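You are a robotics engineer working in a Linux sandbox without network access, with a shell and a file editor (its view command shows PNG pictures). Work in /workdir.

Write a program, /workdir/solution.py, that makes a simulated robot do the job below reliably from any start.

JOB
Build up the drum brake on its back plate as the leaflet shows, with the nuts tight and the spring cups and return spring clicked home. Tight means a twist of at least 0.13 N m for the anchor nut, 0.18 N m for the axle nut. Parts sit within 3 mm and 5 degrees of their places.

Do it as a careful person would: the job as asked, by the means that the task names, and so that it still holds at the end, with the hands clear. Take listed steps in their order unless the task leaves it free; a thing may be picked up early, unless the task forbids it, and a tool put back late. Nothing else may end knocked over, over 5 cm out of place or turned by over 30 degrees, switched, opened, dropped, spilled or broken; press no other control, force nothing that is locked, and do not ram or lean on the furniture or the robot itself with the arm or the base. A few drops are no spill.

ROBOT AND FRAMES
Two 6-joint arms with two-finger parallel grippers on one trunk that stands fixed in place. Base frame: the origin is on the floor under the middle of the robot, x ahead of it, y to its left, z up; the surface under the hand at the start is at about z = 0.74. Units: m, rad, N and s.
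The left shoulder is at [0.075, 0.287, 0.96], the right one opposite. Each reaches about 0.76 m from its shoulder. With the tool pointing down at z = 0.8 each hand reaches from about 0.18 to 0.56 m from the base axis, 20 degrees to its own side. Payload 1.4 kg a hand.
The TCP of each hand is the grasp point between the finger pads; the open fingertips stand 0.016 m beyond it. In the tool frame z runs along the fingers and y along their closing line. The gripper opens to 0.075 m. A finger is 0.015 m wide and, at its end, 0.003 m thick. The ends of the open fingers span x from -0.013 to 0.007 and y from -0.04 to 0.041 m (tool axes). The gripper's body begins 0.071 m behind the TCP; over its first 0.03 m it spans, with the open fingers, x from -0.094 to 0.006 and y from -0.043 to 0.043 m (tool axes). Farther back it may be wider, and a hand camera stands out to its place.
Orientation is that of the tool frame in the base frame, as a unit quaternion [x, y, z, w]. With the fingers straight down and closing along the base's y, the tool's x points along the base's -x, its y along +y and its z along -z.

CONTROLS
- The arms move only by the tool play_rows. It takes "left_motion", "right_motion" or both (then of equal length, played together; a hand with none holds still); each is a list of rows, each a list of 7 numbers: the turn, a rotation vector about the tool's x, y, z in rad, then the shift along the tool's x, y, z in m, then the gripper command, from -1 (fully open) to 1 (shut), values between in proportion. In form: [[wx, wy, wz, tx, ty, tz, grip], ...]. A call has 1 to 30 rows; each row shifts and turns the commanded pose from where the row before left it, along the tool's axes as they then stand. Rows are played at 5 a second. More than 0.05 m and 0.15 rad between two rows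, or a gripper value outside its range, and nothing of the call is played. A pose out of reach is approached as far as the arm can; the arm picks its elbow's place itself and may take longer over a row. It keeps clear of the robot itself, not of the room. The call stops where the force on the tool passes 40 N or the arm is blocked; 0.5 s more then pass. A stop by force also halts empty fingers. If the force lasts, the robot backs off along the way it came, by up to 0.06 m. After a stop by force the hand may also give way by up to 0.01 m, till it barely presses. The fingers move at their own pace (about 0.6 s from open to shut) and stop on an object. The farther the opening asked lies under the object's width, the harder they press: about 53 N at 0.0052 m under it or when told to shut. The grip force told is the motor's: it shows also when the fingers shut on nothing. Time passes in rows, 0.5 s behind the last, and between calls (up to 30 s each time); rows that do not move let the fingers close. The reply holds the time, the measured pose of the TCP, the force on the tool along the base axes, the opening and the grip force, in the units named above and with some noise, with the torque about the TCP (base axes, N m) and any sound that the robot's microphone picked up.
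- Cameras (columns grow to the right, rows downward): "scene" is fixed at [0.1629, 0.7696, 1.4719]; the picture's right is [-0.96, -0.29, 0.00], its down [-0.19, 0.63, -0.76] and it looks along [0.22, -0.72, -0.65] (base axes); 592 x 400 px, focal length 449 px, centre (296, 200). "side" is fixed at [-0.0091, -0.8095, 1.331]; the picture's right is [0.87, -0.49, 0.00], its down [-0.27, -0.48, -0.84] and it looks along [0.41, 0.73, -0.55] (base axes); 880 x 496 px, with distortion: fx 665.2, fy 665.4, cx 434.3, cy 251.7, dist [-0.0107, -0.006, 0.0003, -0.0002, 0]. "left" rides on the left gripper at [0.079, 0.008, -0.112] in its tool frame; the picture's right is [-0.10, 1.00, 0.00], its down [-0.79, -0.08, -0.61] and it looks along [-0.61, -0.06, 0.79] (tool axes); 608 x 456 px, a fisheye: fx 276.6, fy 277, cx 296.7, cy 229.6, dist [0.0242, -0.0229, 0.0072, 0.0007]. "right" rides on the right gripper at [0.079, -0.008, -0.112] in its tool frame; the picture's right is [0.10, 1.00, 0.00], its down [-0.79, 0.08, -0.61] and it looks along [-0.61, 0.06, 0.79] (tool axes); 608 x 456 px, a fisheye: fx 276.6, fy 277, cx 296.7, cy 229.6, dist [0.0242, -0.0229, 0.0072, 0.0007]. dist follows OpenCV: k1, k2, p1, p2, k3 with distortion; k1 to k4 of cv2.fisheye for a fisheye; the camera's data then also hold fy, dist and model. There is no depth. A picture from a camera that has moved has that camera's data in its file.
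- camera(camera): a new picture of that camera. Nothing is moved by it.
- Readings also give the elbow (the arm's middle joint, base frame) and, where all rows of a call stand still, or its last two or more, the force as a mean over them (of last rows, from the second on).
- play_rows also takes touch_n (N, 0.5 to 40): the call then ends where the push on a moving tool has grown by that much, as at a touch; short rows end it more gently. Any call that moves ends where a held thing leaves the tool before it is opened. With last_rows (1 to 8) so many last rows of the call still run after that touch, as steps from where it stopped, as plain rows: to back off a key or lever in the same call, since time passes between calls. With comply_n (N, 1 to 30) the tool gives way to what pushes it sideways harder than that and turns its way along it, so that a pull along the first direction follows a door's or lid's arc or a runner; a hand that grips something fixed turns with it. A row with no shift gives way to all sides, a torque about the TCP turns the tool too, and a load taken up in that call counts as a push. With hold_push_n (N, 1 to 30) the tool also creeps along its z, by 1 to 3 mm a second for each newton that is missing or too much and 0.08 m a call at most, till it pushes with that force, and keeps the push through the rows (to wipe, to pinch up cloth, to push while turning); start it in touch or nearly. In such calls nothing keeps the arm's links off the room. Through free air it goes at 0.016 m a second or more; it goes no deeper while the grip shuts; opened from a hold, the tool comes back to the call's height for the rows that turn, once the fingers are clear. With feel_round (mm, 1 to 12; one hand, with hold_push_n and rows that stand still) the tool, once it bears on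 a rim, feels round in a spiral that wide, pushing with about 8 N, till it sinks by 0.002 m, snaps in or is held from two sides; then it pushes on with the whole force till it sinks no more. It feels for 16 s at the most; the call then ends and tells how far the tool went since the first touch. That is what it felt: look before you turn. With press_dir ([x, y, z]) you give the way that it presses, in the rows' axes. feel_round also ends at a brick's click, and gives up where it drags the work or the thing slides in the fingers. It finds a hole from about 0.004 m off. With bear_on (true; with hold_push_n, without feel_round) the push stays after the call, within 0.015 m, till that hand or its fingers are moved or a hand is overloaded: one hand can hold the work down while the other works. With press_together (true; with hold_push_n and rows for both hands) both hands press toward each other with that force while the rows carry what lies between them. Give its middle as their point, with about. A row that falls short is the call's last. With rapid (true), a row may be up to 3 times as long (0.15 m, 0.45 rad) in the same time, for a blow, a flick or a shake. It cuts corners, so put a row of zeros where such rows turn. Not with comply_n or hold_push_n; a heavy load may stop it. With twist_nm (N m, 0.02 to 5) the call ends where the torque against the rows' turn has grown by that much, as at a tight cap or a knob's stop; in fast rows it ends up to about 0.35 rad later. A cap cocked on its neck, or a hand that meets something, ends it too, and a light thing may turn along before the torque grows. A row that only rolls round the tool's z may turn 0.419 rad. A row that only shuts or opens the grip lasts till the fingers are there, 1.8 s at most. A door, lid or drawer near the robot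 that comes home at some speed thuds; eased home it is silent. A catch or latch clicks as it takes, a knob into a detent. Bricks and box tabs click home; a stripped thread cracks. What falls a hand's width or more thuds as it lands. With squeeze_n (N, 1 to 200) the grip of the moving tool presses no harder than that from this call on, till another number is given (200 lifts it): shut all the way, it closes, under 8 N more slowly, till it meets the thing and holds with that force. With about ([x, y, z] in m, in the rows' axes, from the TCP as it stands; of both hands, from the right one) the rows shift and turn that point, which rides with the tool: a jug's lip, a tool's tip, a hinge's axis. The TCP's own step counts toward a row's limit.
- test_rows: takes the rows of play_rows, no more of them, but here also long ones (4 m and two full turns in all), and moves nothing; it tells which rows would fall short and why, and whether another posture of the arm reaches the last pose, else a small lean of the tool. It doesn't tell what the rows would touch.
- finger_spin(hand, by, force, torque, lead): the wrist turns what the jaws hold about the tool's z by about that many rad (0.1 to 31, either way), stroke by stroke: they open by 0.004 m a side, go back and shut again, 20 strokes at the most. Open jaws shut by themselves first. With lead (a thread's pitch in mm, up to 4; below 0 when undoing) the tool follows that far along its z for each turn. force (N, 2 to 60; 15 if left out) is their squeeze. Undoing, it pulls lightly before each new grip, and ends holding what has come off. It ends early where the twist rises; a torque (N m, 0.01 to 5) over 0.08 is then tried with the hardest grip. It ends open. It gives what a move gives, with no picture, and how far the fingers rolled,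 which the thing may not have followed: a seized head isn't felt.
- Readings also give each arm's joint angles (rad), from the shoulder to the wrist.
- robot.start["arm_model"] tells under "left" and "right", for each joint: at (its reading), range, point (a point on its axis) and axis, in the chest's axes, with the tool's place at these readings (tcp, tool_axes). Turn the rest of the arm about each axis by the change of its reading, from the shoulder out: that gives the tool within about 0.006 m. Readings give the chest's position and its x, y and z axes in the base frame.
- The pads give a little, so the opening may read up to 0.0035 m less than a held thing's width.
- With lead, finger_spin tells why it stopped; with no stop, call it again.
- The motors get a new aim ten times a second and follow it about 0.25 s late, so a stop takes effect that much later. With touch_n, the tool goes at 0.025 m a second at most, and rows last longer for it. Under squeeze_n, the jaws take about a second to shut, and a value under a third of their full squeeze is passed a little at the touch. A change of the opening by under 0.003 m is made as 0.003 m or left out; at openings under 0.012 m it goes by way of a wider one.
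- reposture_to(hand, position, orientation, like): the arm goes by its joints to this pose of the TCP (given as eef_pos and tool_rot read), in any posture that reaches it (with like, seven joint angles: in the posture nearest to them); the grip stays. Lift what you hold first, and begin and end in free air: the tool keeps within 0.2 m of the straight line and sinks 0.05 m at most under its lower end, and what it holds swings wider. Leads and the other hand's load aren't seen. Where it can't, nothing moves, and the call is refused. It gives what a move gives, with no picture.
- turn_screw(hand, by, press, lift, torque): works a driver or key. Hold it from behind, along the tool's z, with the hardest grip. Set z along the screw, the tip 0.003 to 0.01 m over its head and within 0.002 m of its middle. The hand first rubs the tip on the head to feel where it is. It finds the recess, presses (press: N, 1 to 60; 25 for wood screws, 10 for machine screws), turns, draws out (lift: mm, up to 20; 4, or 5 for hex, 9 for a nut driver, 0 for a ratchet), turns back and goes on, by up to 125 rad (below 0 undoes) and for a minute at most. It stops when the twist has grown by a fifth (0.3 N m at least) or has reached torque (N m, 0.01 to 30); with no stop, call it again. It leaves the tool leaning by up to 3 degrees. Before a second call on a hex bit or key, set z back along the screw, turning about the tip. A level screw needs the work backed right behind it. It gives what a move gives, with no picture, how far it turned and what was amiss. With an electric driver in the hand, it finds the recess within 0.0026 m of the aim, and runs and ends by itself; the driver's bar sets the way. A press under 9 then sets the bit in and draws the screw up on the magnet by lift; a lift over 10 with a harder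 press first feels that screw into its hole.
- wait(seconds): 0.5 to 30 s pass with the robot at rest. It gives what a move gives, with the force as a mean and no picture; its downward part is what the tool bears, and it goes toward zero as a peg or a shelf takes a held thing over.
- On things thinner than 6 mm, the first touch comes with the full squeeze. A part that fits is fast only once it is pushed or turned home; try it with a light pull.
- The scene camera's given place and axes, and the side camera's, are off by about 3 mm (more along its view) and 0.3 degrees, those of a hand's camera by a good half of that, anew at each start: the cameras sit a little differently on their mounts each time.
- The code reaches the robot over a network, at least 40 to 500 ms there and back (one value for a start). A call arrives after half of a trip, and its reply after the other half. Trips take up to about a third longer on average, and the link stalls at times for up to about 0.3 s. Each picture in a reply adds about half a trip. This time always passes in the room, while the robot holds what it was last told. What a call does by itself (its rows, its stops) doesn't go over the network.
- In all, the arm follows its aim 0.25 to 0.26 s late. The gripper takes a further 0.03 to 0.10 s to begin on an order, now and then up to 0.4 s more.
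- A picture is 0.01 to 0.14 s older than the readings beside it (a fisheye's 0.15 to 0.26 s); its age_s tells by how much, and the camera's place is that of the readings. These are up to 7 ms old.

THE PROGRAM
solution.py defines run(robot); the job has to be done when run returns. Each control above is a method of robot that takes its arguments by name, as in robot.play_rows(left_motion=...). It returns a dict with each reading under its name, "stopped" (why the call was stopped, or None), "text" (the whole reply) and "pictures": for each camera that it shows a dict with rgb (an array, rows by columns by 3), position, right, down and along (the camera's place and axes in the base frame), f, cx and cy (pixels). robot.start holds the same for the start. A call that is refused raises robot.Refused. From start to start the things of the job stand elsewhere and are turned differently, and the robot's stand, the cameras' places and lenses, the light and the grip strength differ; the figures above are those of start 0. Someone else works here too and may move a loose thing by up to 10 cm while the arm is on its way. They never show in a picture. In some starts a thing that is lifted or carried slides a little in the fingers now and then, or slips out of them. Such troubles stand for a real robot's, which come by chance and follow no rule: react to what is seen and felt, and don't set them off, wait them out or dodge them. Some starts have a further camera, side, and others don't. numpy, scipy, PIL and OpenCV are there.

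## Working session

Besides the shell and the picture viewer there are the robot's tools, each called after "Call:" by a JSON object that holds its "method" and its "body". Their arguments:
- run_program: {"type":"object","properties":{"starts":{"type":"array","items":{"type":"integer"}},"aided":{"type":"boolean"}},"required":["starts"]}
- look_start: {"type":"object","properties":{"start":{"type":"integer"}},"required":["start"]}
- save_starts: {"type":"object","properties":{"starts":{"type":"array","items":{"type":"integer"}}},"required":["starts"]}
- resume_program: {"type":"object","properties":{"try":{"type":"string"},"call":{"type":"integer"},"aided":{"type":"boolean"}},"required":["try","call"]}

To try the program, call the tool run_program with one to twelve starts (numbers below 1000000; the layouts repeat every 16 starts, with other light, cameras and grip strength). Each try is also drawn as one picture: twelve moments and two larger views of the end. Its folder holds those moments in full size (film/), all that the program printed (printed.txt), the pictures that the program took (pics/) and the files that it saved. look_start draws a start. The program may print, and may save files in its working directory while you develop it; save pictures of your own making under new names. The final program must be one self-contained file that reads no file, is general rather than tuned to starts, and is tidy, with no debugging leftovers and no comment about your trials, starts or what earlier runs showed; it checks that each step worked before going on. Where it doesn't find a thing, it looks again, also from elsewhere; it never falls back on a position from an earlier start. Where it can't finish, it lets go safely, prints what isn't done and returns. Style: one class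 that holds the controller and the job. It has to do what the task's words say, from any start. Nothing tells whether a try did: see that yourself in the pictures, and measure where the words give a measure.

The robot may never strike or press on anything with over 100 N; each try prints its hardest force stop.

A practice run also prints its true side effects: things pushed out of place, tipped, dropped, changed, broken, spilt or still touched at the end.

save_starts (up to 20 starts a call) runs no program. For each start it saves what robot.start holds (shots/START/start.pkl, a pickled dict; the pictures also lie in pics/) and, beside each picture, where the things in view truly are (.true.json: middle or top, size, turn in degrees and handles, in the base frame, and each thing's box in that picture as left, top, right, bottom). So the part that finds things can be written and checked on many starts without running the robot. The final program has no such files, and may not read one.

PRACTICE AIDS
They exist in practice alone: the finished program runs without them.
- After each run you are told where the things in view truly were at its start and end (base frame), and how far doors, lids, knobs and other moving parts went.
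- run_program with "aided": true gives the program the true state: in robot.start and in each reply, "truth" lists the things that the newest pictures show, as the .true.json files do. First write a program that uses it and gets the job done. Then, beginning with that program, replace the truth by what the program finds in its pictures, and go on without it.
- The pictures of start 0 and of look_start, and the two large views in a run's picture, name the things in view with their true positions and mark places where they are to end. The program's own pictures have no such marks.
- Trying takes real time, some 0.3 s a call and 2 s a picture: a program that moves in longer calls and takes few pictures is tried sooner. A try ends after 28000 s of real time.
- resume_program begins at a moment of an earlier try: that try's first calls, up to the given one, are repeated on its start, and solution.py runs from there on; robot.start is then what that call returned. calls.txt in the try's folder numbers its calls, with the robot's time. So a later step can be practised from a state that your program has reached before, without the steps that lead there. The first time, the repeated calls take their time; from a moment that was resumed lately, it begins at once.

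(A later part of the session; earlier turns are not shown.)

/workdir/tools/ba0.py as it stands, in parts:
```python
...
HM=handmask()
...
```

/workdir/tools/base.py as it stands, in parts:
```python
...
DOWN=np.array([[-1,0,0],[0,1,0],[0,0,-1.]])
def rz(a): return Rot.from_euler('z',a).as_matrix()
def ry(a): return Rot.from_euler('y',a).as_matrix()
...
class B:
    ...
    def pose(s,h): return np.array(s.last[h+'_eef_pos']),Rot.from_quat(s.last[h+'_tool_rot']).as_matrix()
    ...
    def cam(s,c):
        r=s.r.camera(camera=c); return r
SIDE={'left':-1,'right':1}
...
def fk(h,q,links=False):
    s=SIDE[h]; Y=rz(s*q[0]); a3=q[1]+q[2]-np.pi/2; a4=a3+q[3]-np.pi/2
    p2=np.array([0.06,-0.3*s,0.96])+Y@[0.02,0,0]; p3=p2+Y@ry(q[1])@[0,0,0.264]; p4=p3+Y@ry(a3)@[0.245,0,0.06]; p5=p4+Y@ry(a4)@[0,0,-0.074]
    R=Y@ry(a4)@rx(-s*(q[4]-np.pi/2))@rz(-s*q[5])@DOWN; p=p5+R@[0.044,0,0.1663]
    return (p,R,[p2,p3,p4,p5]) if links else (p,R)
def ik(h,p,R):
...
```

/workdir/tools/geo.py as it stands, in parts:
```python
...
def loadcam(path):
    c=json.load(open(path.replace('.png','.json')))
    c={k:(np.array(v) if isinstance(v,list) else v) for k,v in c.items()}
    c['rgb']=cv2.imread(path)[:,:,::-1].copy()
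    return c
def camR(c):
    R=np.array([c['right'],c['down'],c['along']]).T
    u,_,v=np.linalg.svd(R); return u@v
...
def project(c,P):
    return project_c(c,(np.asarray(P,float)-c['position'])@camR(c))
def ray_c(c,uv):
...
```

```bash
cd /workdir; cat > tools/ba1.py <<'E'
import sys; sys.path.insert(0,'/workdir/tools')
from geo import *
from base import ik,fk,SIDE
from ba0 import HM
import glob
from scipy.optimize import least_squares
import scipy.sparse as sp
def truth(s):
    T={}
    for f in glob.glob(f'/workdir/shots/{s%16}/pics/*.true.json'):
        for t in json.load(open(f))['things']: T[(t['name'],tuple(t['centre']))]=t
    return list(T.values())
def run(d):
    s=int(d.split('start')[1]); F,L,M=pickle.load(open(d+'/match.pkl','rb')); C=[loadcam(f) for f in F]; n=len(C)
    R0=np.array([camR(c) for c in C]); P0=np.array([c['position'] for c in C]); I=M[:,0].astype(int); J=M[:,1].astype(int)
    ra=ray_c(C[0],M[:,2:4]); rb=ray_c(C[0],M[:,4:6]); A=[]
    S=np.array([t['centre'] for t in truth(s) if t['name'].startswith('blue')])
    for i,c in enumerate(C):
        im=c['rgb'].astype(float); m=((im[...,2]>1.25*im[...,0]+5)&(im[...,2]>1.1*im[...,1])&(HM>0)).astype(np.uint8); m=cv2.morphologyEx(m,cv2.MORPH_CLOSE,np.ones((3,3)))
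        k,lab,st,ce=cv2.connectedComponentsWithStats(m)
        for P in S:
            uv=project(c,P); dist=np.linalg.norm(P-c['position']); ar=np.pi*(277*0.0085/dist)**2
            for q in range(1,k):
                if np.linalg.norm(ce[q]-uv)<45 and 0.6*ar<st[q,4]<1.6*ar and dist<0.35:
                    h=cv2.convexHull(np.argwhere(lab==q)[:,::-1].copy()); mm=cv2.moments(h); A.append((i,mm['m10']/mm['m00'],mm['m01']/mm['m00'],*P))
    A=np.array(A); AI=A[:,0].astype(int); rA=ray_c(C[0],A[:,1:3])
    def poses(x):
        x=x.reshape(n,6); return P0+x[:,:3]*1e-3,Rot.from_rotvec(np.radians(x[:,3:])).as_matrix()@R0
    def planeres(P,R,z):
        a=np.einsum('nij,nj->ni',R[I],ra); b=np.einsum('nij,nj->ni',R[J],rb)
        Xa=P[I]+a*((z-P[I,2])/a[:,2])[:,None]; Xb=P[J]+b*((z-P[J,2])/b[:,2])[:,None]
        return (Xa-Xb)[:,:2]*277/np.hypot(np.linalg.norm(Xa-P[I],axis=1),np.linalg.norm(Xb-P[J],axis=1))[:,None]
    def res(x,z,w,wa):
        P,R=poses(x); v=A[:,3:]-P[AI]; v/=np.linalg.norm(v,axis=1)[:,None]
        return np.r_[(planeres(P,R,z)*w[:,None]).ravel(),((v-np.einsum('nij,nj->ni',R[AI],rA))*277*wa[:,None]).ravel(),(x.reshape(n,6)/[30,30,30,10,10,10]).ravel()]
    Sp=sp.lil_matrix((2*len(M)+3*len(A)+6*n,6*n))
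    for k in range(len(M)): Sp[2*k:2*k+2,6*I[k]:6*I[k]+6]=1; Sp[2*k:2*k+2,6*J[k]:6*J[k]+6]=1
    for k in range(len(A)): Sp[2*len(M)+3*k:2*len(M)+3*k+3,6*AI[k]:6*AI[k]+6]=1
    Sp[2*len(M)+3*len(A):,:]=sp.eye(6*n)
    from scipy.optimize._numdiff import approx_derivative,group_columns
    Sp=Sp.tocsr(); grp=group_columns(Sp); x=np.zeros(6*n); z=np.full(len(M),0.746)
    for sc in (30,10,5,3,2,1.5,1,1,.7,.7,.5,.5,.5,.5):
        P,R=poses(x)
        if sc<4: z=np.where(np.linalg.norm(planeres(P,R,0.74),axis=1)<np.linalg.norm(planeres(P,R,0.752),axis=1),0.74,0.752)
        e=np.linalg.norm(planeres(P,R,z),axis=1); w=1/(1+(e/sc)**2); ea=np.linalg.norm(res(x,z,w,np.ones(len(A)))[2*len(M):2*len(M)+3*len(A)].reshape(-1,3),axis=1); wa=1/(1+(ea/sc/3)**2)
        for _ in range(2):
            Jm=approx_derivative(res,x,args=(z,w,wa),sparsity=(Sp,grp),method='2-point',abs_step=1e-4); x=x-np.linalg.solve((Jm.T@Jm).toarray(),Jm.T@res(x,z,w,wa))
    P,R=poses(x); print('med',np.median(e),'inl',(e<1).mean(),'anch',len(A),np.median(ea))
    cov=np.linalg.inv((Jm.T@Jm).toarray())*0.1; sd=np.sqrt(np.diag(cov)).reshape(n,6); out=[]
    for i in range(n):
        h=L[i][1]; r=L[i][3]; pt=np.array(r[h+'_eef_pos']); Rt=Rot.from_quat(r[h+'_tool_rot']).as_matrix(); dR=R[i]@R0[i].T
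        ptt=P[i]+dR@(pt-P0[i]); q=ik(h,pt,Rt); qt=ik(h,ptt,dR@Rt); qc=ik(h,*L[i][2])
        np.set_printoptions(precision=1,suppress=True,linewidth=200,formatter={'float':lambda v:'%5.1f'%v})
        if q is not None and qt is not None: print(h[0],'dp',(ptt-pt)*1e3,'dr tool',np.degrees(Rt.T@Rot.from_matrix(dR).as_rotvec()),'dq',np.degrees(qt-q),'q',np.degrees(q).astype(int),'sd %.1f'%sd[i,:3].max())
        out.append((F[i],h,pt,Rt,ptt,dR@Rt,P[i],R[i],sd[i],qc))
    pickle.dump(out,open(d+'/ba.pkl','wb'))
for d in sys.argv[1:]: run(d)
E
time python3 tools/ba1.py runs/006_start16 runs/006_start0
```

```text
med 0.7419187241076839 inl 0.6249420491423273 anch 22 1.2198316664898998
l dp [ -0.4   2.1   4.5] dr tool [  3.0  -0.2  -5.3] dq [ -3.1  -0.6  -0.4   0.9  -3.0   2.1] q [  7   1 119  58  90   0] sd 1.9
l dp [  6.8  -0.9   5.3] dr tool [  1.2   1.2  -5.2] dq [ -1.3  -0.2  -0.9   0.7  -1.6   3.9] q [ -1   2 132  44  90  57] sd 1.0
l dp [ -1.3   6.0   0.1] dr tool [  1.7  -4.2  -6.3] dq [ -4.9  -0.8   0.1   0.0  -4.4   1.5] q [ 16   3 132  44  90 -57] sd 1.7
l dp [ -2.1  -8.0   1.7] dr tool [  1.0  -0.6  -5.2] dq [  0.3  -0.5   0.2  -0.3  -1.0   5.5] q [ 21   6 130  34  89  -1] sd 1.1
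l dp [  4.5  -1.1   1.9] dr tool [  2.4  -0.6  -4.9] dq [ -1.7   1.5  -2.7   1.9  -2.8   3.1] q [ 16  21 110  34  83 -26] sd 0.7
l dp [  6.1  -2.0   8.2] dr tool [ -0.5   1.2  -4.8] dq [ -0.3   0.8  -3.4   3.8  -0.4   4.7] q [ -2  20 113  33  97  32] sd 0.9
l dp [  5.2   5.8   9.3] dr tool [  0.1   2.6  -4.9] dq [ -1.4   1.9  -6.1   6.7  -0.9   3.7] q [  0  25 105  19  91   1] sd 1.2
l dp [  5.8   3.4   1.2] dr tool [  2.0   1.1  -5.0] dq [ -2.0   1.5  -3.0   2.4  -3.1   3.3] q [ 12  27 102  19  90   0] sd 0.9
l dp [  9.1  -6.4  10.9] dr tool [ -0.4   1.8  -4.8] dq [  0.2   3.2  -7.1   5.8   0.4   5.1] q [ 11  12 103  32  90   0] sd 1.3
l dp [ 10.6  -9.2   0.0] dr tool [  1.5   0.1  -5.0] dq [ -0.8   3.4  -4.9   1.6  -1.8   4.2] q [31 24 78 61 90  0] sd 0.7
l dp [  7.1  -7.7  -1.5] dr tool [  2.3   0.8  -4.7] dq [ -1.2   3.4  -4.9   2.3  -2.8   3.5] q [40 27 76 54 90  0] sd 0.8
l dp [  9.0 -10.0  -0.6] dr tool [  2.3   1.2  -4.4] dq [ -1.3   3.2  -4.8   1.5  -2.9   3.0] q [46 31 69 67 94 26] sd 0.9
l dp [  3.5  -8.5  -2.4] dr tool [  1.9  -0.8  -5.5] dq [ -0.9   2.9  -3.9   1.3  -2.3   4.6] q [ 47  31  69  67  85 -26] sd 0.9
l dp [  5.6  -7.2  -5.6] dr tool [  2.2   0.2  -3.8] dq [ -0.9   2.5  -2.7   0.4  -2.7   3.1] q [36 31 70 43 89 -1] sd 1.0
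l dp [  4.9  -9.9  -1.8] dr tool [  2.6   0.2  -4.7] dq [ -1.1   3.3  -5.1   1.9  -2.8   3.6] q [51 36 63 70 89 -1] sd 0.8
l dp [ -2.8  -9.1  -2.1] dr tool [  1.9   0.8  -4.6] dq [ -0.1   2.1  -2.9   1.6  -1.9   4.4] q [50 38 78 57 89  0] sd 0.7
l dp [  0.0  -0.0  -0.0] dr tool [  0.0   0.0   0.0] dq [  0.0   0.0   0.0   0.0  -0.0   0.0] q [ 54  38  82  59  90 -50] sd 9.5
l dp [  5.5  -7.4  -3.3] dr tool [  1.5   2.4  -3.8] dq [ -1.2   2.1  -2.3   0.5  -2.8   2.7] q [45 38 83 60 90 51] sd 0.6
l dp [ -0.4  -8.3   1.1] dr tool [  1.8   0.2  -5.1] dq [ -0.4   1.0  -1.7   0.8  -1.8   4.7] q [ 40  25 104  36  90   1] sd 0.6
l dp [  6.9  -2.6  -0.2] dr tool [  3.5   0.4  -5.7] dq [ -2.2   1.8  -2.6   1.2  -4.3   3.6] q [32 29 95 34 90  0] sd 1.3
l dp [  9.9  -9.3   3.0] dr tool [  0.6   1.4  -5.3] dq [ -0.1   3.5  -5.6   3.4  -0.7   5.2] q [ 20  15 105  38  90   0] sd 1.0
r dp [ -2.4   2.0   6.1] dr tool [  0.6   2.9  -0.2] dq [  0.8   1.8  -2.8   3.9   0.6   0.5] q [ -7   2 118  58  89   0] sd 1.3
r dp [  2.8 -14.4  -4.0] dr tool [ -3.2  -1.6  -1.6] dq [ -5.1   2.6  -2.0   1.6  -2.8  -6.8] q [  1   2 132  44  89 -58] sd 1.3
r dp [  1.6   4.9   4.5] dr tool [  3.0   1.3  -0.8] dq [  1.5   2.6  -3.6   4.3   0.4   0.8] q [-16   3 132  44  89  57] sd 0.7
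r dp [ -0.9  -3.4  -0.5] dr tool [ -0.4   2.5   0.5] dq [ -1.1   2.0  -2.0   2.4  -0.6  -0.6] q [  8   3 132  33  89   1] sd 0.8
r dp [  1.8   0.2  -1.7] dr tool [  1.2   3.3  -1.3] dq [ -0.1   3.4  -4.6   4.7  -0.3  -1.0] q [  7  19 114  32  96  26] sd 0.7
r dp [  3.1  -8.6  -7.3] dr tool [ -2.6   1.3  -0.4] dq [ -1.8   3.7  -3.8   2.8  -1.9  -2.6] q [-12  20 111  33  82 -31] sd 1.0
r dp [ -0.6  -3.5   3.7] dr tool [  2.0   5.6  -1.3] dq [  0.5   3.6  -8.0  10.0   2.4  -0.8] q [ -7  26 103  20  89  -1] sd 0.9
r dp [  3.1  -3.1  -7.5] dr tool [ -0.2   3.7  -0.9] dq [ -0.4   3.7  -5.1   5.1  -0.3  -1.4] q [  5  26 103  19  89   0] sd 0.7
r dp [  6.9   0.8  -2.7] dr tool [  0.5   3.6  -1.2] dq [  0.4   4.4  -6.1   5.3   0.8  -0.8] q [  3  11 106  31  89   0] sd 1.0
r dp [ 10.9  -3.3  -3.9] dr tool [ -0.2   2.8  -0.9] dq [ -1.1   4.7  -5.7   3.7  -0.4  -1.9] q [23 17 87 58 89  0] sd 0.8
r dp [  7.5  -4.7  -5.8] dr tool [ -0.5   3.5  -0.9] dq [ -1.2   4.2  -5.1   4.4  -0.8  -2.1] q [33 19 87 51 89  0] sd 0.7
r dp [  6.6  -3.5  -5.9] dr tool [ -0.5   2.3  -0.2] dq [ -0.7   2.9  -2.8   2.3   0.5  -1.1] q [ 41  21  84  62  85 -26] sd 0.9
r dp [  7.4  -4.6  -3.6] dr tool [  0.2   2.7  -1.7] dq [ -1.5   3.3  -3.8   3.0  -1.3  -3.0] q [41 21 84 62 94 26] sd 0.8
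r dp [  3.2  -5.1 -15.7] dr tool [  0.7   2.1  -1.5] dq [ -0.4   2.1  -0.1   0.1   0.5  -1.7] q [30 22 83 39 90  0] sd 1.2
r dp [ 10.7  -5.4  -2.7] dr tool [ -0.7   2.7  -0.9] dq [ -1.8   3.7  -4.7   3.7  -0.8  -2.7] q [45 25 81 64 90  0] sd 0.8
r dp [  5.4  -6.8  -2.6] dr tool [ -0.6   2.7  -1.2] dq [ -1.4   2.6  -3.0   3.2  -0.6  -2.5] q [43 28 94 52 90  0] sd 0.6
r dp [  9.1  -7.3  -2.1] dr tool [ -2.6   1.0  -0.5] dq [ -2.1   2.6  -3.4   3.4  -0.8  -2.5] q [ 48  28  97  53  90 -50] sd 1.3
r dp [  6.3  -5.5  -4.4] dr tool [  1.6   2.9  -1.6] dq [ -1.6   3.7  -4.1   3.5  -1.0  -3.2] q [38 28 97 54 90 50] sd 0.6
r dp [  2.5  -5.4  -4.3] dr tool [ -0.2   2.8  -0.5] dq [ -1.0   2.6  -2.6   2.8  -0.4  -1.5] q [ 32  18 114  33  90   1] sd 0.5
r dp [  4.6  -5.6  -6.2] dr tool [ -0.6   2.7  -1.0] dq [ -1.2   3.1  -3.5   3.1  -0.9  -2.1] q [ 25  24 104  31  90   0] sd 0.5
r dp [  6.8  -3.1  -2.0] dr tool [ -0.2   3.7  -0.8] dq [ -0.7   4.5  -5.8   5.0  -0.3  -1.5] q [ 11  11 109  37  90   0] sd 0.7
med 0.6868016484140944 inl 0.6418001216298399 anch 14 0.4309716051063974
l dp [  2.7  -5.3   3.5] dr tool [  1.3  -0.6  -5.7] dq [ -0.6  -0.2  -0.7   0.3  -1.3   5.1] q [  6   2 119  57  90   0] sd 0.9
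l dp [  7.5  -3.7   4.1] dr tool [  0.9   0.7  -5.6] dq [ -0.3  -0.1  -0.9   0.5  -1.1   5.3] q [ -1   3 132  44  90  57] sd 0.7
l dp [ -1.3   1.1  -2.3] dr tool [  1.0  -3.9  -5.3] dq [ -3.2  -0.8   0.7  -1.2  -3.8   2.1] q [ 17   3 132  44  90 -57] sd 1.2
l dp [ -1.0  -6.5   3.1] dr tool [  1.5  -1.3  -5.6] dq [ -0.5  -1.3   0.7  -0.7  -1.6   5.1] q [ 21   6 130  34  89  -1] sd 0.8
l dp [  0.9  -4.7   1.4] dr tool [  1.4  -1.0  -5.5] dq [ -0.7   0.4  -0.9   0.2  -1.8   4.8] q [ 16  21 111  34  83 -26] sd 0.7
l dp [  4.8  -1.9   2.5] dr tool [  1.2   0.8  -5.1] dq [ -0.9   0.2  -0.9   0.6  -1.6   4.2] q [ -2  20 113  33  97  32] sd 0.5
l dp [  3.6   0.2  -0.0] dr tool [  1.3   0.3  -5.3] dq [ -1.2   0.8  -1.2   0.6  -1.9   4.3] q [  0  25 105  19  90   1] sd 0.7
l dp [  2.8   0.3   1.0] dr tool [  1.5   0.7  -5.6] dq [ -1.3   0.8  -1.7   1.5  -2.2   4.4] q [ 12  27 102  19  90   0] sd 0.6
l dp [  6.2  -5.6   4.1] dr tool [  0.4   0.8  -5.6] dq [ -0.2   1.9  -3.6   2.5  -0.6   5.4] q [ 11  12 104  31  90   0] sd 0.9
l dp [  7.0  -5.0  -0.3] dr tool [  1.9   0.0  -5.5] dq [ -1.3   2.0  -2.7   0.7  -2.3   4.3] q [31 23 78 61 90  0] sd 0.7
l dp [  7.2  -3.9  -1.2] dr tool [  2.8   0.2  -5.3] dq [ -1.8   2.1  -2.9   0.9  -3.4   3.6] q [39 28 75 55 89  0] sd 0.7
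l dp [  7.0  -5.3   1.2] dr tool [  2.8   1.3  -5.1] dq [ -1.8   1.7  -2.7   0.7  -3.5   3.3] q [46 32 68 68 95 26] sd 0.8
l dp [  3.3  -4.2  -1.2] dr tool [  2.0  -1.6  -5.8] dq [ -1.4   1.2  -1.6  -0.2  -2.7   4.5] q [ 47  32  68  67  85 -26] sd 0.7
l dp [  3.7  -5.0  -6.6] dr tool [  2.0  -0.8  -4.9] dq [ -0.9   0.7   0.8  -2.4  -2.5   4.1] q [36 32 70 43 89 -1] sd 0.8
l dp [  4.1  -6.3  -0.6] dr tool [  3.0  -0.3  -5.1] dq [ -1.5   1.6  -2.5   0.5  -3.2   3.6] q [51 36 64 70 90  0] sd 0.7
l dp [ -0.8  -7.9   1.8] dr tool [  2.9   0.6  -5.0] dq [ -0.9   1.7  -3.2   2.0  -3.0   4.1] q [50 37 79 57 90  0] sd 0.7
l dp [ -2.0 -14.1 -17.4] dr tool [ -0.4  -2.8  -6.9] dq [  0.1   2.2  -0.0  -4.4  -1.8   7.1] q [ 54  37  83  58  90 -50] sd 2.1
l dp [  3.7  -6.9  -2.7] dr tool [  2.2   2.3  -4.2] dq [ -1.2   1.1  -0.8  -0.6  -3.1   3.0] q [45 38 83 60 90 50] sd 0.6
l dp [ -0.7  -7.3   1.1] dr tool [  2.0  -0.3  -5.2] dq [ -0.6   0.3  -0.7  -0.1  -2.1   4.7] q [ 40  25 104  36  90   1] sd 0.8
l dp [  3.0  -4.3  -0.1] dr tool [  2.6   0.5  -5.5] dq [ -1.4   1.3  -1.9   1.0  -3.1   4.2] q [32 30 95 34 90  0] sd 0.6
l dp [  7.1  -6.9   2.2] dr tool [  1.3   1.0  -5.8] dq [ -0.7   2.5  -3.9   2.3  -1.6   5.1] q [ 21  15 105  37  90   1] sd 0.7
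r dp [ 21.7 -18.8 -15.1] dr tool [ -4.8   1.7  -4.9] dq [ -4.9   8.3  -5.2  -0.7  -4.5  -9.9] q [ -7   2 119  58  89   0] sd 5.3
r dp [-37.6  48.3  20.1] dr tool [ -2.7  -0.1  -2.4] dq [ 11.9  -7.7   2.4   7.2  -1.9   9.5] q [  1   2 132  45  89 -57] sd 5.8
r dp [  1.6  -1.9   0.3] dr tool [  1.5   2.3  -1.7] dq [ -0.8   3.1  -2.9   2.4  -1.0  -2.6] q [-16   3 132  44  89  58] sd 1.0
r dp [ 17.2 -15.2 -14.3] dr tool [ -5.5  -0.3  -3.4] dq [ -6.4   5.4  -2.0  -2.9  -6.6  -9.7] q [  8   3 132  33  89   1] sd 3.8
r dp [  4.8  -2.5  -3.6] dr tool [ -0.2   2.3  -2.0] dq [ -0.8   2.9  -3.3   2.3  -1.3  -2.6] q [  7  18 114  32  96  26] sd 0.9
r dp [-33.4  52.6  14.5] dr tool [ -1.6   2.0  -1.7] dq [  8.1  -7.9   6.7   2.9   1.4   6.0] q [-13  20 112  33  82 -32] sd 4.4
r dp [  2.8   1.5  -4.5] dr tool [ -0.7   2.1  -1.6] dq [  0.2   2.3  -3.1   2.9  -0.5  -1.5] q [ -8  26 104  20  89  -1] sd 0.8
r dp [  2.4  -0.7  -2.8] dr tool [ -0.1   2.4  -1.4] dq [  0.0   2.3  -3.7   3.8  -0.1  -1.4] q [  5  25 104  19  89   0] sd 0.7
r dp [  6.0   1.7  -4.4] dr tool [ -0.4   2.5  -1.6] dq [  0.2   3.4  -4.1   3.1  -0.3  -1.4] q [  3  11 105  31  89   0] sd 0.9
r dp [ 11.8  -1.5  -3.9] dr tool [ -0.1   2.6  -1.0] dq [ -0.8   4.9  -6.0   3.7  -0.3  -1.8] q [23 17 87 58 89  0] sd 0.7
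r dp [  9.1  -1.0  -4.3] dr tool [ -0.0   3.2  -1.1] dq [ -0.7   4.7  -6.1   4.6  -0.2  -1.8] q [33 19 87 51 89  0] sd 0.6
r dp [ 11.1  -2.6  -3.2] dr tool [ -1.3   2.4  -0.3] dq [ -1.3   4.3  -5.4   3.9  -0.3  -1.8] q [ 41  21  84  62  85 -26] sd 0.7
r dp [ 10.1  -1.4  -3.3] dr tool [  0.9   2.6  -1.8] dq [ -1.1   4.5  -5.6   3.8  -0.5  -2.6] q [41 21 84 62 94 26] sd 0.8
r dp [  6.7  -0.0  -9.5] dr tool [  0.8   2.6  -1.0] dq [ -0.1   3.8  -4.3   3.1   0.8  -0.9] q [30 22 83 39 91  1] sd 1.0
r dp [ 12.2  -1.4  -2.6] dr tool [ -0.2   2.9  -1.1] dq [ -1.3   4.8  -6.4   4.5  -0.4  -2.4] q [45 24 82 63 90  0] sd 0.7
r dp [  8.3  -4.0  -2.0] dr tool [ -0.4   2.9  -1.2] dq [ -1.2   3.6  -4.8   4.1  -0.4  -2.5] q [43 28 93 52 90  0] sd 0.6
r dp [  9.8  -2.1  -1.7] dr tool [ -2.7   1.7  -0.7] dq [ -1.4   3.9  -5.3   4.6  -0.3  -2.1] q [ 48  28  98  53  90 -50] sd 0.6
r dp [  8.9  -5.0  -2.0] dr tool [  2.4   2.6  -1.6] dq [ -1.4   4.4  -5.8   4.9  -0.2  -3.0] q [37 29 97 55 90 50] sd 0.5
r dp [  6.0  -5.8  -1.4] dr tool [ -1.1   1.9  -1.1] dq [ -1.8   2.1  -2.6   2.5  -1.5  -2.8] q [ 32  18 114  33  90   1] sd 0.5
r dp [  4.8  -6.1   0.6] dr tool [ -1.6   2.0  -0.6] dq [ -1.7   1.9  -3.3   3.4  -2.1  -2.3] q [ 25  24 104  31  90   0] sd 0.9
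r dp [  6.1  -0.7  -3.1] dr tool [  0.2   2.2  -1.4] dq [ -0.0   3.2  -3.7   2.7   0.2  -1.4] q [ 11  12 109  36  90   0] sd 0.8
real	0m4.324s
user	0m4.518s
sys	0m0.139s
```

```bash
cd /workdir; cat >> tools/base.py <<'E'
def jac(h,q):
    p,R=fk(h,q); J=np.zeros((6,6))
    for j in range(6):
        d=np.zeros(6); d[j]=1e-6; p1,R1=fk(h,q+d); J[:3,j]=(p1-p)/1e-6; J[3:,j]=Rot.from_matrix(R1@R.T).as_rotvec()/1e-6
    return J
E
python3 - <<'E'
import sys; sys.path.insert(0,'/workdir/tools')
from base import *
for s in (4,5,13,14):
    L=pickle.load(open(f'/workdir/runs/005_start{s}/fric.pkl','rb'))
    qc=np.array([ik('right',*l[1]) for l in L]); qm=np.array([ik('right',*l[2]) for l in L]); qj=np.array([np.delete(l[3],2) for l in L])
    tau=np.array([jac('right',q).T@np.r_[l[4],l[5]] for q,l in zip(qm,L)])
    e=qc-qm
    print(s,[('%.1f %.3f sd%.3f'%(*np.polyfit(e[:,j],-tau[:,j],1),np.std(-tau[:,j]-np.polyval(np.polyfit(e[:,j],-tau[:,j],1),e[:,j])))) for j in range(6)])
    print('   joint reading noise',np.degrees((qj-qm).std(0)),np.degrees((qj-qm).mean(0)))
E
```

```text
4 ['26.2 -0.011 sd0.242', '-5.1 -0.065 sd0.407', '43.1 -0.051 sd0.304', '-22.1 -0.130 sd0.520', '-1.9 -0.040 sd0.098', '2.5 0.006 sd0.030']
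   joint reading noise [0.0434 0.0576 0.0851 0.0805 0.0622 0.0568] [ 0.0019 -0.0047  0.0014  0.0034  0.0115 -0.0094]
5 ['12.5 -0.005 sd0.226', '-8.6 -0.068 sd0.339', '40.4 -0.015 sd0.359', '-18.0 -0.099 sd0.531', '0.6 -0.019 sd0.096', '2.1 0.004 sd0.035']
   joint reading noise [0.043  0.0618 0.0849 0.0795 0.0635 0.0613] [ 0.0037  0.0032 -0.0034  0.0136  0.0222 -0.0196]
13 ['17.6 -0.008 sd0.207', '-9.5 -0.034 sd0.445', '39.8 0.098 sd0.342', '-22.1 -0.007 sd0.511', '1.5 -0.013 sd0.089', '2.4 0.003 sd0.033']
   joint reading noise [0.0364 0.0584 0.0872 0.0741 0.0578 0.056 ] [ 0.0029  0.0028  0.0234 -0.0055  0.0223  0.0061]
14 ['26.8 -0.012 sd0.219', '-9.9 -0.079 sd0.432', '43.2 0.108 sd0.289', '-26.8 -0.045 sd0.492', '-2.1 -0.043 sd0.091', '2.1 0.003 sd0.034']
   joint reading noise [0.0379 0.0655 0.1015 0.0943 0.0599 0.0556] [ 0.0058  0.0067 -0.0044  0.008   0.01   -0.0124]
```

```bash
cd /workdir; python3 - <<'E'
import sys; sys.path.insert(0,'/workdir/tools')
from base import *
E=[];W=[]
for s in (4,5,13,14):
    L=pickle.load(open(f'/workdir/runs/005_start{s}/fric.pkl','rb'))
    qc=np.array([ik('right',*l[1]) for l in L]); qm=np.array([ik('right',*l[2]) for l in L])
    E+=list(qc-qm); W+=[np.r_[l[4],l[5]] for l in L]
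E=np.array(E); W=np.array(W); A=np.linalg.lstsq(np.c_[E,np.ones(len(E))],W,rcond=None)[0]
print(A.T,(W-np.c_[E,np.ones(len(E))]@A).std(0))
J=jac('right',qm[0]); print('J^-T\n',np.linalg.inv(J.T)); print('pinv\n',np.linalg.pinv(J[:3].T)); print(J)
print(J.T@A[:6].T)
E
```

```text
[[  9.5539 -55.2181  79.9965   4.2327   7.8853  -3.6315   0.1217]
 [-43.5223 -24.6721  36.5517   5.2215  -1.0933  -3.8219   0.056 ]
 [  4.5093   4.4863  51.9583   1.043    1.4563   0.5352   0.0117]
 [ -0.908    0.0148  -0.0432   0.8704   1.6595  -0.4825   0.    ]
 [  0.0537   0.0679  -0.0421  -1.4665   0.5247  -0.211    0.0004]
 [ -0.109   -0.009    0.0838   0.137    0.6698   1.7672   0.002 ]] [0.7106 0.5574 0.5118 0.0207 0.0212 0.0195]
J^-T
 [[-0.9252  4.0587 -6.1866  2.1413 -0.3004 -0.8752]
 [ 2.1432  1.7406 -2.6497  0.8781  0.6958  2.0273]
 [ 0.      0.0703 -4.0721  4.0018  0.      0.    ]
 [-0.3677 -0.4235  0.7007 -0.6727 -0.9878 -0.0497]
 [-0.1587  0.9819 -1.6302  1.5668 -0.4264 -0.0215]
 [-0.0292  0.0021 -0.0046  0.0174 -0.3341 -0.9735]]
pinv
 [[-0.7779  1.2446 -1.5154 -2.3576  0.292  -0.1093]
 [ 1.8083  0.5352 -0.6533 -1.0155 -0.6828  0.1663]
 [ 0.     -2.0276 -0.591   0.6566  0.0026  0.0093]]
[[-0.1742 -0.0083 -0.2181 -0.2218  0.0657 -0.0203]
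 [ 0.405  -0.0036 -0.0941 -0.0957 -0.1528  0.039 ]
 [ 0.     -0.4209 -0.2887 -0.0365  0.0005 -0.0004]
 [ 0.     -0.3963 -0.3963 -0.3963 -0.8684  0.292 ]
 [-0.      0.9181  0.9181  0.9181 -0.3749  0.1427]
 [ 1.     -0.     -0.     -0.     -0.3247 -0.9457]]
[[-19.3998  -0.3822   0.9518   1.5144  -1.1466   0.8519]
 [ -1.4124  -1.2874 -22.6808  -2.184   -0.8502  -0.1842]
 [  1.121   13.1265 -35.9109  -3.4072  -2.2132   0.9947]
 [  2.2923  14.5008 -23.1596  -3.1681  -1.8733   1.1492]
 [  8.0838   0.1061  -0.2703  -0.7695  -1.1689   0.2698]
 [ -2.0489   0.179   -0.3151   0.0328  -0.2774  -1.9179]]
```

```bash
cd /workdir; cat tools/base.py > solution.py; cat >> solution.py <<'E'
def run(robot):
    b=B(robot); L=[]; rng=np.random.default_rng(1); out=open('log.txt','w')
    T=robot.start['truth']; T=T['things'] if isinstance(T,dict) else T
    sp=[t['centre'] for t in T if t['name']=='blue steady spring']
    pc=np.array([max(sp,key=lambda c:c[1])[0]-0.025,np.mean([c[1] for c in sp])-0.005])
    def go(h,p,R,**kw):
        p0,R0=b.cmd[h]; w=Rot.from_matrix(R0.T@R).as_rotvec()
        if any(ik(h,p0+(np.array(p)-p0)*t,R0@Rot.from_rotvec(w*t).as_matrix()) is None for t in np.linspace(0.1,1,10)): print('skip',h,p); return False
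        b.go(h,p,R,**{**dict(step=0.045,turn=0.14,hold=1,quiet=True),**kw}); return True
    def rec(h,tag):
        r=b.last; L.append((tag,b.cmd[h],b.pose(h),{k:v for k,v in r.items() if k not in('pictures','truth')}))
    go('left',[0.3,0.3,0.98],DOWN); go('right',[0.3,-0.3,0.98],DOWN)
    if pc[0]>0.58:
        go('right',[0.36,-0.15,1.02],rz(0.6)@ry(-0.8)@DOWN)
        go('right',[0.35,-0.07,1.02],rz(1.45)@ry(-1.35)@DOWN)
        for a,g in ((0,-1),(0,1),(0.7,-1),(-0.8,-1),(-1.57,-1),(-1.57,1),(-1.57,0),(-2.3,-1)):
            b.g['left']=g; R=rz(a)@DOWN
            if go('left',np.array([0.36,0.14,0.90])+R@[0.03,0,0],R,hold=4): b.cam('right'); rec('left','hand'); b.cam('left')
        b.g['left']=-1
        # viewer sees the fingers from below their tips
        for a in (-0.9,-0.3):
          R=rz(-1.45)@ry(a)@DOWN
          if go('left',[0.37,0.06,0.95],R,hold=4): b.cam('right'); rec('left','hand')
    elif pc[0]<0.42:
        h='right'; b.g[h]=1; R=ry(-0.2)@DOWN; p=np.array([0.4,-0.19,0.80]); go(h,p,R)
        for dz in list(range(0,80,4))+list(range(80,0,-8)):
            go(h,p-[0,0,0.015+dz*1e-3],R,hold=3); rec(h,'press'); r=b.last
            print(dz,b.pose(h)[0]*1e3,r[h+'_mean force'],r[h+'_wrist_torque'],r['stopped'],file=out)
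            if r['stopped'] or r[h+'_mean force'][2]>30: break
        b.cmd[h]=b.pose(h); go(h,p+[0,0,0.03],R); print(b.pose(h),file=out)
        for k in range(2):
            r=robot.play_rows(right_motion=[[0,0,0,0,0,0.004,1]]*25,touch_n=3); b.last=r; print(r['text'],file=out)
            r=robot.play_rows(right_motion=[[0,0,0,0,0,0,1]]*5); b.last=r; print(b.pose(h)[0],r[h+'_mean force'],file=out)
            r=robot.play_rows(right_motion=[[0,0,0,0,0,0,1]]*15,hold_push_n=10); b.last=r; print(r['text'],file=out)
            r=robot.play_rows(right_motion=[[0,0,0,0,0,0,1]]*5); b.last=r; print(b.pose(h)[0],r[h+'_mean force'],file=out)
            r=robot.play_rows(right_motion=[[0,0,0,0,0,-0.01,1]]*4); b.last=r; print(b.pose(h)[0],file=out)
    else:
        h='right'; R=rz(0.5)@ry(-0.4)@DOWN; p=np.array([*pc,0.94]); go(h,p,R); b.cam(h)
        p[2]=0.86; go(h,p,R,step=0.01); b.cam(h); b.g[h]=1; go(h,p,R,hold=6); b.cam(h); b.cam('scene')
        for k in range(1,14):
            go(h,p-np.array([0.88,0.48,0])*0.005*k,R,hold=3); rec(h,'pull'); r=b.last
            print(k,b.pose(h)[0]*1e3,r[h+'_mean force'],r[h+'_wrist_torque'],r[h+'_grip_width'],r['stopped'],file=out)
            if r['stopped'] or np.linalg.norm(r[h+'_mean force'])>30: break
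        b.cam(h); b.cam('scene'); b.g[h]=-1; go(h,p,R,hold=4); go(h,p+[0,0,0.08],R)
    pickle.dump(L,open('log.pkl','wb'))
E
(for i in $(seq 1 40); do sleep 3; ps aux | grep -v -E "ps aux|grep|sleep" | awk '{print $1,$3,$6,$11,$12,$13,$14}' ; echo; done > tmp/ps.txt 2>&1 &)
```

```text
(no output)
```

Call:
{"method": "run_program", "body": {"starts": [4,0,3], "aided": true}}

```text
start 4: the program ran to its end; ended at 41 s after 32 calls; force stops 0; side effects: none; picture: runs/007_start4/film.png
truly, at the start (base frame, m): anchor bush middle [0.415, 0.129, 0.75], turned -57.0 degrees; left trailer brakeshoe middle [0.664, 0.263, 0.769], turned -90.0 degrees; cam roller middle [0.675, 0.132, 0.759], turned -53.0 degrees; blue steady spring middle [0.63, 0.125, 0.759], turned -90.0 degrees; anchor bush middle [0.45, -0.264, 0.762], turned -2.0 degrees; right trailer brakeshoe middle [0.665, -0.413, 0.769], turned -90.0 degrees; cam roller middle [0.56, -0.274, 0.759], turned 68.0 degrees; blue steady spring middle [0.63, -0.275, 0.759], turned -90.0 degrees; flanged cam bush middle [0.537, 0.369, 0.75], turned -179.0 degrees; brake camshaft middle [0.424, 0.211, 0.765], turned 180.0 degrees; anchor link middle [0.522, 0.143, 0.762], turned -90.0 degrees; alloy hub middle [0.462, -0.431, 0.778], turned -136.0 degrees; black axle washer middle [0.495, -0.29, 0.762], turned -90.0 degrees; spring cup middle [0.726, 0.154, 0.756], turned 157.0 degrees; anchor nut middle [0.415, 0.252, 0.745], turned -91.0 degrees; spring cup middle [0.449, -0.16, 0.744], turned -22.0 degrees
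truly, at the end (base frame, m): anchor bush middle [0.415, 0.129, 0.75], turned -57.0 degrees; left trailer brakeshoe middle [0.664, 0.263, 0.769], turned -90.0 degrees; cam roller middle [0.675, 0.132, 0.759], turned -53.0 degrees; blue steady spring middle [0.63, 0.125, 0.759], turned -90.0 degrees; anchor bush middle [0.45, -0.264, 0.762], turned -2.0 degrees; right trailer brakeshoe middle [0.665, -0.413, 0.769], turned -90.0 degrees; cam roller middle [0.56, -0.274, 0.759], turned 68.0 degrees; blue steady spring middle [0.63, -0.275, 0.759], turned -90.0 degrees; flanged cam bush middle [0.537, 0.369, 0.75], turned -179.0 degrees; brake camshaft middle [0.424, 0.211, 0.765], turned 180.0 degrees; anchor link middle [0.522, 0.143, 0.762], turned -90.0 degrees; alloy hub middle [0.462, -0.431, 0.778], turned -136.0 degrees; black axle washer middle [0.495, -0.29, 0.762], turned -90.0 degrees; spring cup middle [0.726, 0.154, 0.756], turned 157.0 degrees; anchor nut middle [0.415, 0.252, 0.745], turned -91.0 degrees; spring cup middle [0.449, -0.16, 0.744], turned -22.0 degrees

start 0: the program ran to its end; ended at 59 s after 32 calls; force stops 0; side effects: none; picture: runs/007_start0/film.png
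truly, at the start (base frame, m): anchor bush middle [0.504, 0.201, 0.762], turned -19.0 degrees; left trailer brakeshoe middle [0.464, 0.313, 0.769], turned -90.0 degrees; cam roller middle [0.361, 0.126, 0.751], turned 5.0 degrees; blue steady spring middle [0.43, 0.175, 0.759], turned -90.0 degrees; anchor bush middle [0.513, -0.274, 0.762], turned 94.0 degrees; right trailer brakeshoe middle [0.465, -0.363, 0.769], turned -90.0 degrees; cam roller middle [0.548, -0.254, 0.759], turned 8.0 degrees; blue steady spring middle [0.43, -0.225, 0.759], turned -90.0 degrees; flanged cam bush middle [0.441, 0.405, 0.75], turned -48.0 degrees; brake camshaft middle [0.465, 0.27, 0.777], turned -90.0 degrees; anchor link middle [0.322, 0.193, 0.762], turned -90.0 degrees; alloy hub middle [0.274, -0.383, 0.778], turned -166.0 degrees; black axle washer middle [0.295, -0.24, 0.762], turned -90.0 degrees; spring cup middle [0.295, 0.355, 0.756], turned 170.0 degrees; anchor nut middle [0.231, -0.068, 0.745], turned -168.0 degrees; spring cup middle [0.52, -0.161, 0.744], turned 62.0 degrees
truly, at the end (base frame, m): anchor bush middle [0.504, 0.201, 0.762], turned -19.0 degrees; left trailer brakeshoe middle [0.464, 0.313, 0.769], turned -90.0 degrees; cam roller middle [0.361, 0.126, 0.751], turned 5.0 degrees; blue steady spring middle [0.43, 0.175, 0.759], turned -90.0 degrees; anchor bush middle [0.514, -0.274, 0.762], turned 93.0 degrees; right trailer brakeshoe middle [0.465, -0.363, 0.769], turned -90.0 degrees; cam roller middle [0.549, -0.254, 0.759], turned 8.0 degrees; blue steady spring middle [0.431, -0.225, 0.759], turned -90.0 degrees; flanged cam bush middle [0.441, 0.405, 0.75], turned -48.0 degrees; brake camshaft middle [0.465, 0.27, 0.777], turned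 -90.0 degrees; anchor link middle [0.322, 0.193, 0.762], turned -90.0 degrees; alloy hub middle [0.274, -0.383, 0.778], turned -166.0 degrees; black axle washer middle [0.296, -0.24, 0.762], turned -90.0 degrees; spring cup middle [0.295, 0.355, 0.756], turned 170.0 degrees; anchor nut middle [0.231, -0.068, 0.745], turned -168.0 degrees; spring cup middle [0.52, -0.161, 0.744], turned 62.0 degrees

start 3: the program ran to its end; ended at 31 s after 26 calls; force stops 0; side effects: none; picture: runs/007_start3/film.png
truly, at the start (base frame, m): anchor bush middle [0.266, 0.177, 0.75], turned -144.0 degrees; left trailer brakeshoe middle [0.529, 0.269, 0.77], turned -40.0 degrees; cam roller middle [0.401, 0.21, 0.759], turned -104.0 degrees; blue steady spring middle [0.48, 0.125, 0.759], turned -90.0 degrees; anchor bush middle [0.517, -0.248, 0.762], turned -102.0 degrees; right trailer brakeshoe middle [0.503, -0.415, 0.769], turned -92.0 degrees; cam roller middle [0.586, -0.332, 0.759], turned -105.0 degrees; blue steady spring middle [0.474, -0.276, 0.759], turned -92.0 degrees; flanged cam bush middle [0.28, 0.07, 0.75], turned -28.0 degrees; brake camshaft middle [0.384, 0.354, 0.765], turned 26.0 degrees; anchor link middle [0.372, 0.143, 0.762], turned -90.0 degrees; alloy hub middle [0.334, -0.41, 0.778], turned -92.0 degrees; black axle washer middle [0.338, -0.286, 0.762], turned -92.0 degrees; spring cup middle [0.577, 0.119, 0.756], turned -174.0 degrees; anchor nut middle [0.429, 0.07, 0.748], turned -179.0 degrees; spring cup middle [0.294, -0.144, 0.744], turned 41.0 degrees
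truly, at the end (base frame, m): anchor bush middle [0.266, 0.177, 0.75], turned -144.0 degrees; left trailer brakeshoe middle [0.529, 0.269, 0.77], turned -40.0 degrees; cam roller middle [0.401, 0.21, 0.759], turned -104.0 degrees; blue steady spring middle [0.48, 0.125, 0.759], turned -90.0 degrees; anchor bush middle [0.517, -0.248, 0.762], turned -102.0 degrees; right trailer brakeshoe middle [0.503, -0.415, 0.769], turned -92.0 degrees; cam roller middle [0.586, -0.332, 0.759], turned -105.0 degrees; blue steady spring middle [0.474, -0.276, 0.759], turned -92.0 degrees; flanged cam bush middle [0.28, 0.07, 0.75], turned -28.0 degrees; brake camshaft middle [0.384, 0.354, 0.765], turned 26.0 degrees; anchor link middle [0.372, 0.143, 0.762], turned -90.0 degrees; alloy hub middle [0.334, -0.41, 0.778], turned -92.0 degrees; black axle washer middle [0.338, -0.286, 0.762], turned -92.0 degrees; spring cup middle [0.577, 0.119, 0.756], turned -174.0 degrees; anchor nut middle [0.429, 0.07, 0.748], turned -179.0 degrees; spring cup middle [0.294, -0.144, 0.744], turned 41.0 degrees
```

```bash
cd /workdir; grep -v -E "^left_|^chest|elbow|angles|finger_f|allow" runs/007_start0/log.txt; cat runs/007_start3/log.txt; tail -n 150 tmp/ps.txt | cut -c1-150 | sort | uniq | tail -12
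```

```text
0 [ 404.6 -189.3  794.1] [0.04, -0.08, 0.92] [0.03, 0.06, 0.05] None
4 [ 404.5 -189.1  791.5] [0.21, -0.15, 1.24] [0.03, 0.04, 0.02] None
8 [ 405.2 -189.3  787.1] [0.23, -0.12, 1.24] [-0.01, 0.05, 0.07] None
12 [ 405.  -188.9  783.7] [0.21, -0.21, 1.08] [0.03, 0.01, 0.0] None
16 [ 404.4 -189.   779.1] [0.17, -0.45, 0.99] [-0.01, 0.03, 0.03] None
20 [ 405.2 -188.4  775.4] [0.36, -0.21, 1.04] [0.01, 0.03, 0.03] None
24 [ 405.5 -188.5  771.8] [0.14, -0.33, 0.99] [0.01, 0.03, 0.05] None
28 [ 405.3 -188.4  768.7] [-0.08, -0.42, 4.64] [-0.04, 0.09, 0.04] None
32 [ 405.3 -188.4  768.4] [-0.65, -0.53, 7.77] [0.0, 0.08, 0.0] None
36 [ 405.3 -188.3  768.2] [-0.73, -0.86, 10.38] [0.0, 0.12, 0.05] None
40 [ 405.6 -188.4  767.8] [-1.4, -1.14, 12.42] [-0.01, 0.1, 0.02] None
44 [ 405.6 -188.4  767.4] [-2.51, -1.12, 14.94] [0.0, 0.1, -0.02] None
48 [ 405.5 -188.4  767.2] [-2.88, -1.94, 17.27] [-0.01, 0.13, 0.01] None
52 [ 405.5 -188.4  766.9] [-3.69, -1.7, 19.89] [0.0, 0.13, 0.03] None
56 [ 405.6 -188.5  766.7] [-4.66, -1.92, 23.28] [-0.03, 0.14, 0.0] None
60 [ 405.5 -188.3  766.4] [-6.04, -2.79, 26.59] [-0.02, 0.13, 0.03] None
64 [ 405.7 -188.5  766.1] [-6.69, -2.52, 29.97] [-0.01, 0.19, 0.0] None
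68 [ 405.1 -188.5  764.4] [-7.13, -2.82, 31.29] [-0.06, 0.19, 0.02] None
(array([ 0.3976, -0.1916,  0.7763]), array([[-0.9816, -0.002 ,  0.1912],
       [-0.002 ,  1.    ,  0.0002],
       [-0.1912, -0.0002, -0.9816]]))
time_s: 38.1
right_eef_pos: [0.4014, -0.1905, 0.7693]
right_tool_rot: [0.0, 0.995, 0.001, 0.101]
right_contact_force: [-0.4, 0.1, 3.0]
right_wrist_torque: [0.04, -0.01, 0.02]
right_grip_width: 0.0
stopped in row 8 (right hand): the force on the tool changed by as much as was asked; the commanded pose now lies on the row's line, as far along as the tool got
[ 0.4014 -0.1905  0.7694] [0.24, -0.19, 0.97]
time_s: 43.6
right_eef_pos: [0.4014, -0.1907, 0.7678]
right_tool_rot: [0.0, 0.995, 0.001, 0.1]
right_contact_force: [-3.9, -1.1, 11.4]
right_mean force: [-2.75, -1.1, 8.96]
right_wrist_torque: [0.03, 0.05, 0.01]
right_grip_width: 0.0
[ 0.4015 -0.1907  0.7678] [-3.41, -1.05, 11.14]
[ 0.3974 -0.1914  0.7828]
time_s: 49.7
right_eef_pos: [0.4019, -0.1906, 0.7694]
right_tool_rot: [0.0, 0.995, 0.001, 0.1]
right_contact_force: [-0.2, 0.0, 1.9]
right_wrist_torque: [0.01, 0.0, 0.01]
right_grip_width: 0.0
stopped in row 10 (right hand): the force on the tool changed by as much as was asked; the commanded pose now lies on the row's line, as far along as the tool got
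[ 0.4019 -0.1906  0.7694] [-0.38, -0.3, 1.15]
time_s: 55.2
right_eef_pos: [0.4021, -0.191, 0.7679]
right_tool_rot: [0.001, 0.995, 0.001, 0.1]
right_contact_force: [-4.4, -0.1, 11.4]
right_mean force: [-3.31, -0.92, 8.72]
right_wrist_torque: [-0.01, 0.01, -0.01]
right_grip_width: 0.0
[ 0.4021 -0.191   0.7679] [-4.15, -1.07, 10.93]
[ 0.3991 -0.1913  0.7814]
1 [455.9 -73.8 874.5] [0.77, 2.07, 6.9] [-0.23, 0.06, -0.03] 0.0195 None
2 [455.4 -73.9 874.6] [1.36, 3.04, 6.19] [-0.2, 0.0, -0.05] 0.0195 None
3 [454.8 -74.  874.8] [1.95, 3.39, 5.97] [-0.27, 0.03, -0.05] 0.0195 None
4 [454.4 -74.2 874.9] [2.36, 4.03, 5.34] [-0.23, 0.03, -0.07] 0.0195 None
5 [454.1 -74.3 874.7] [2.89, 4.43, 4.55] [-0.22, -0.01, -0.05] 0.0195 None
6 [453.7 -74.5 874.8] [3.91, 4.89, 3.64] [-0.26, -0.05, -0.12] 0.0195 None
7 [453.  -74.8 874.9] [4.7, 4.89, 3.11] [-0.35, -0.08, -0.12] 0.0198 None
8 [452.  -75.3 874.7] [4.91, 5.8, 1.76] [-0.37, -0.08, -0.1] 0.0198 None
9 [451.3 -75.8 874.8] [6.56, 6.6, 0.55] [-0.42, -0.11, -0.12] 0.0198 None
10 [450.8 -75.9 874.9] [7.84, 7.29, -0.06] [-0.37, -0.11, -0.1] 0.0198 None
11 [450.5 -76.  875. ] [9.09, 8.26, -0.14] [-0.36, -0.12, -0.16] 0.0198 None
12 [450.1 -76.2 875.1] [10.51, 9.16, -0.1] [-0.36, -0.13, -0.12] 0.0198 None
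13 [449.8 -76.4 875.2] [12.13, 9.89, 0.04] [-0.36, -0.15, -0.09] 0.0198 None
root 0.0 0 [pool_workqueue_release]   
root 0.0 0 [rcu_exp_gp_kthread_worker]   
root 0.0 0 [rcu_exp_par_gp_kthread_worker/0]   
root 0.0 0 [rcu_preempt]   
root 0.0 0 [rcu_tasks_kthread]   
root 0.0 0 [rcu_tasks_rude_kthread]   
root 0.0 0 [rcu_tasks_trace_kthread]   
root 0.0 0 [watchdogd]   
root 0.0 1092 line_io_tools/binary_backend --uid 1000 --gid
root 0.1 0 [kdamond.0]   
root 0.2 13704 /process_api --firecracker-init --addr 0.0.0.0:2024
```

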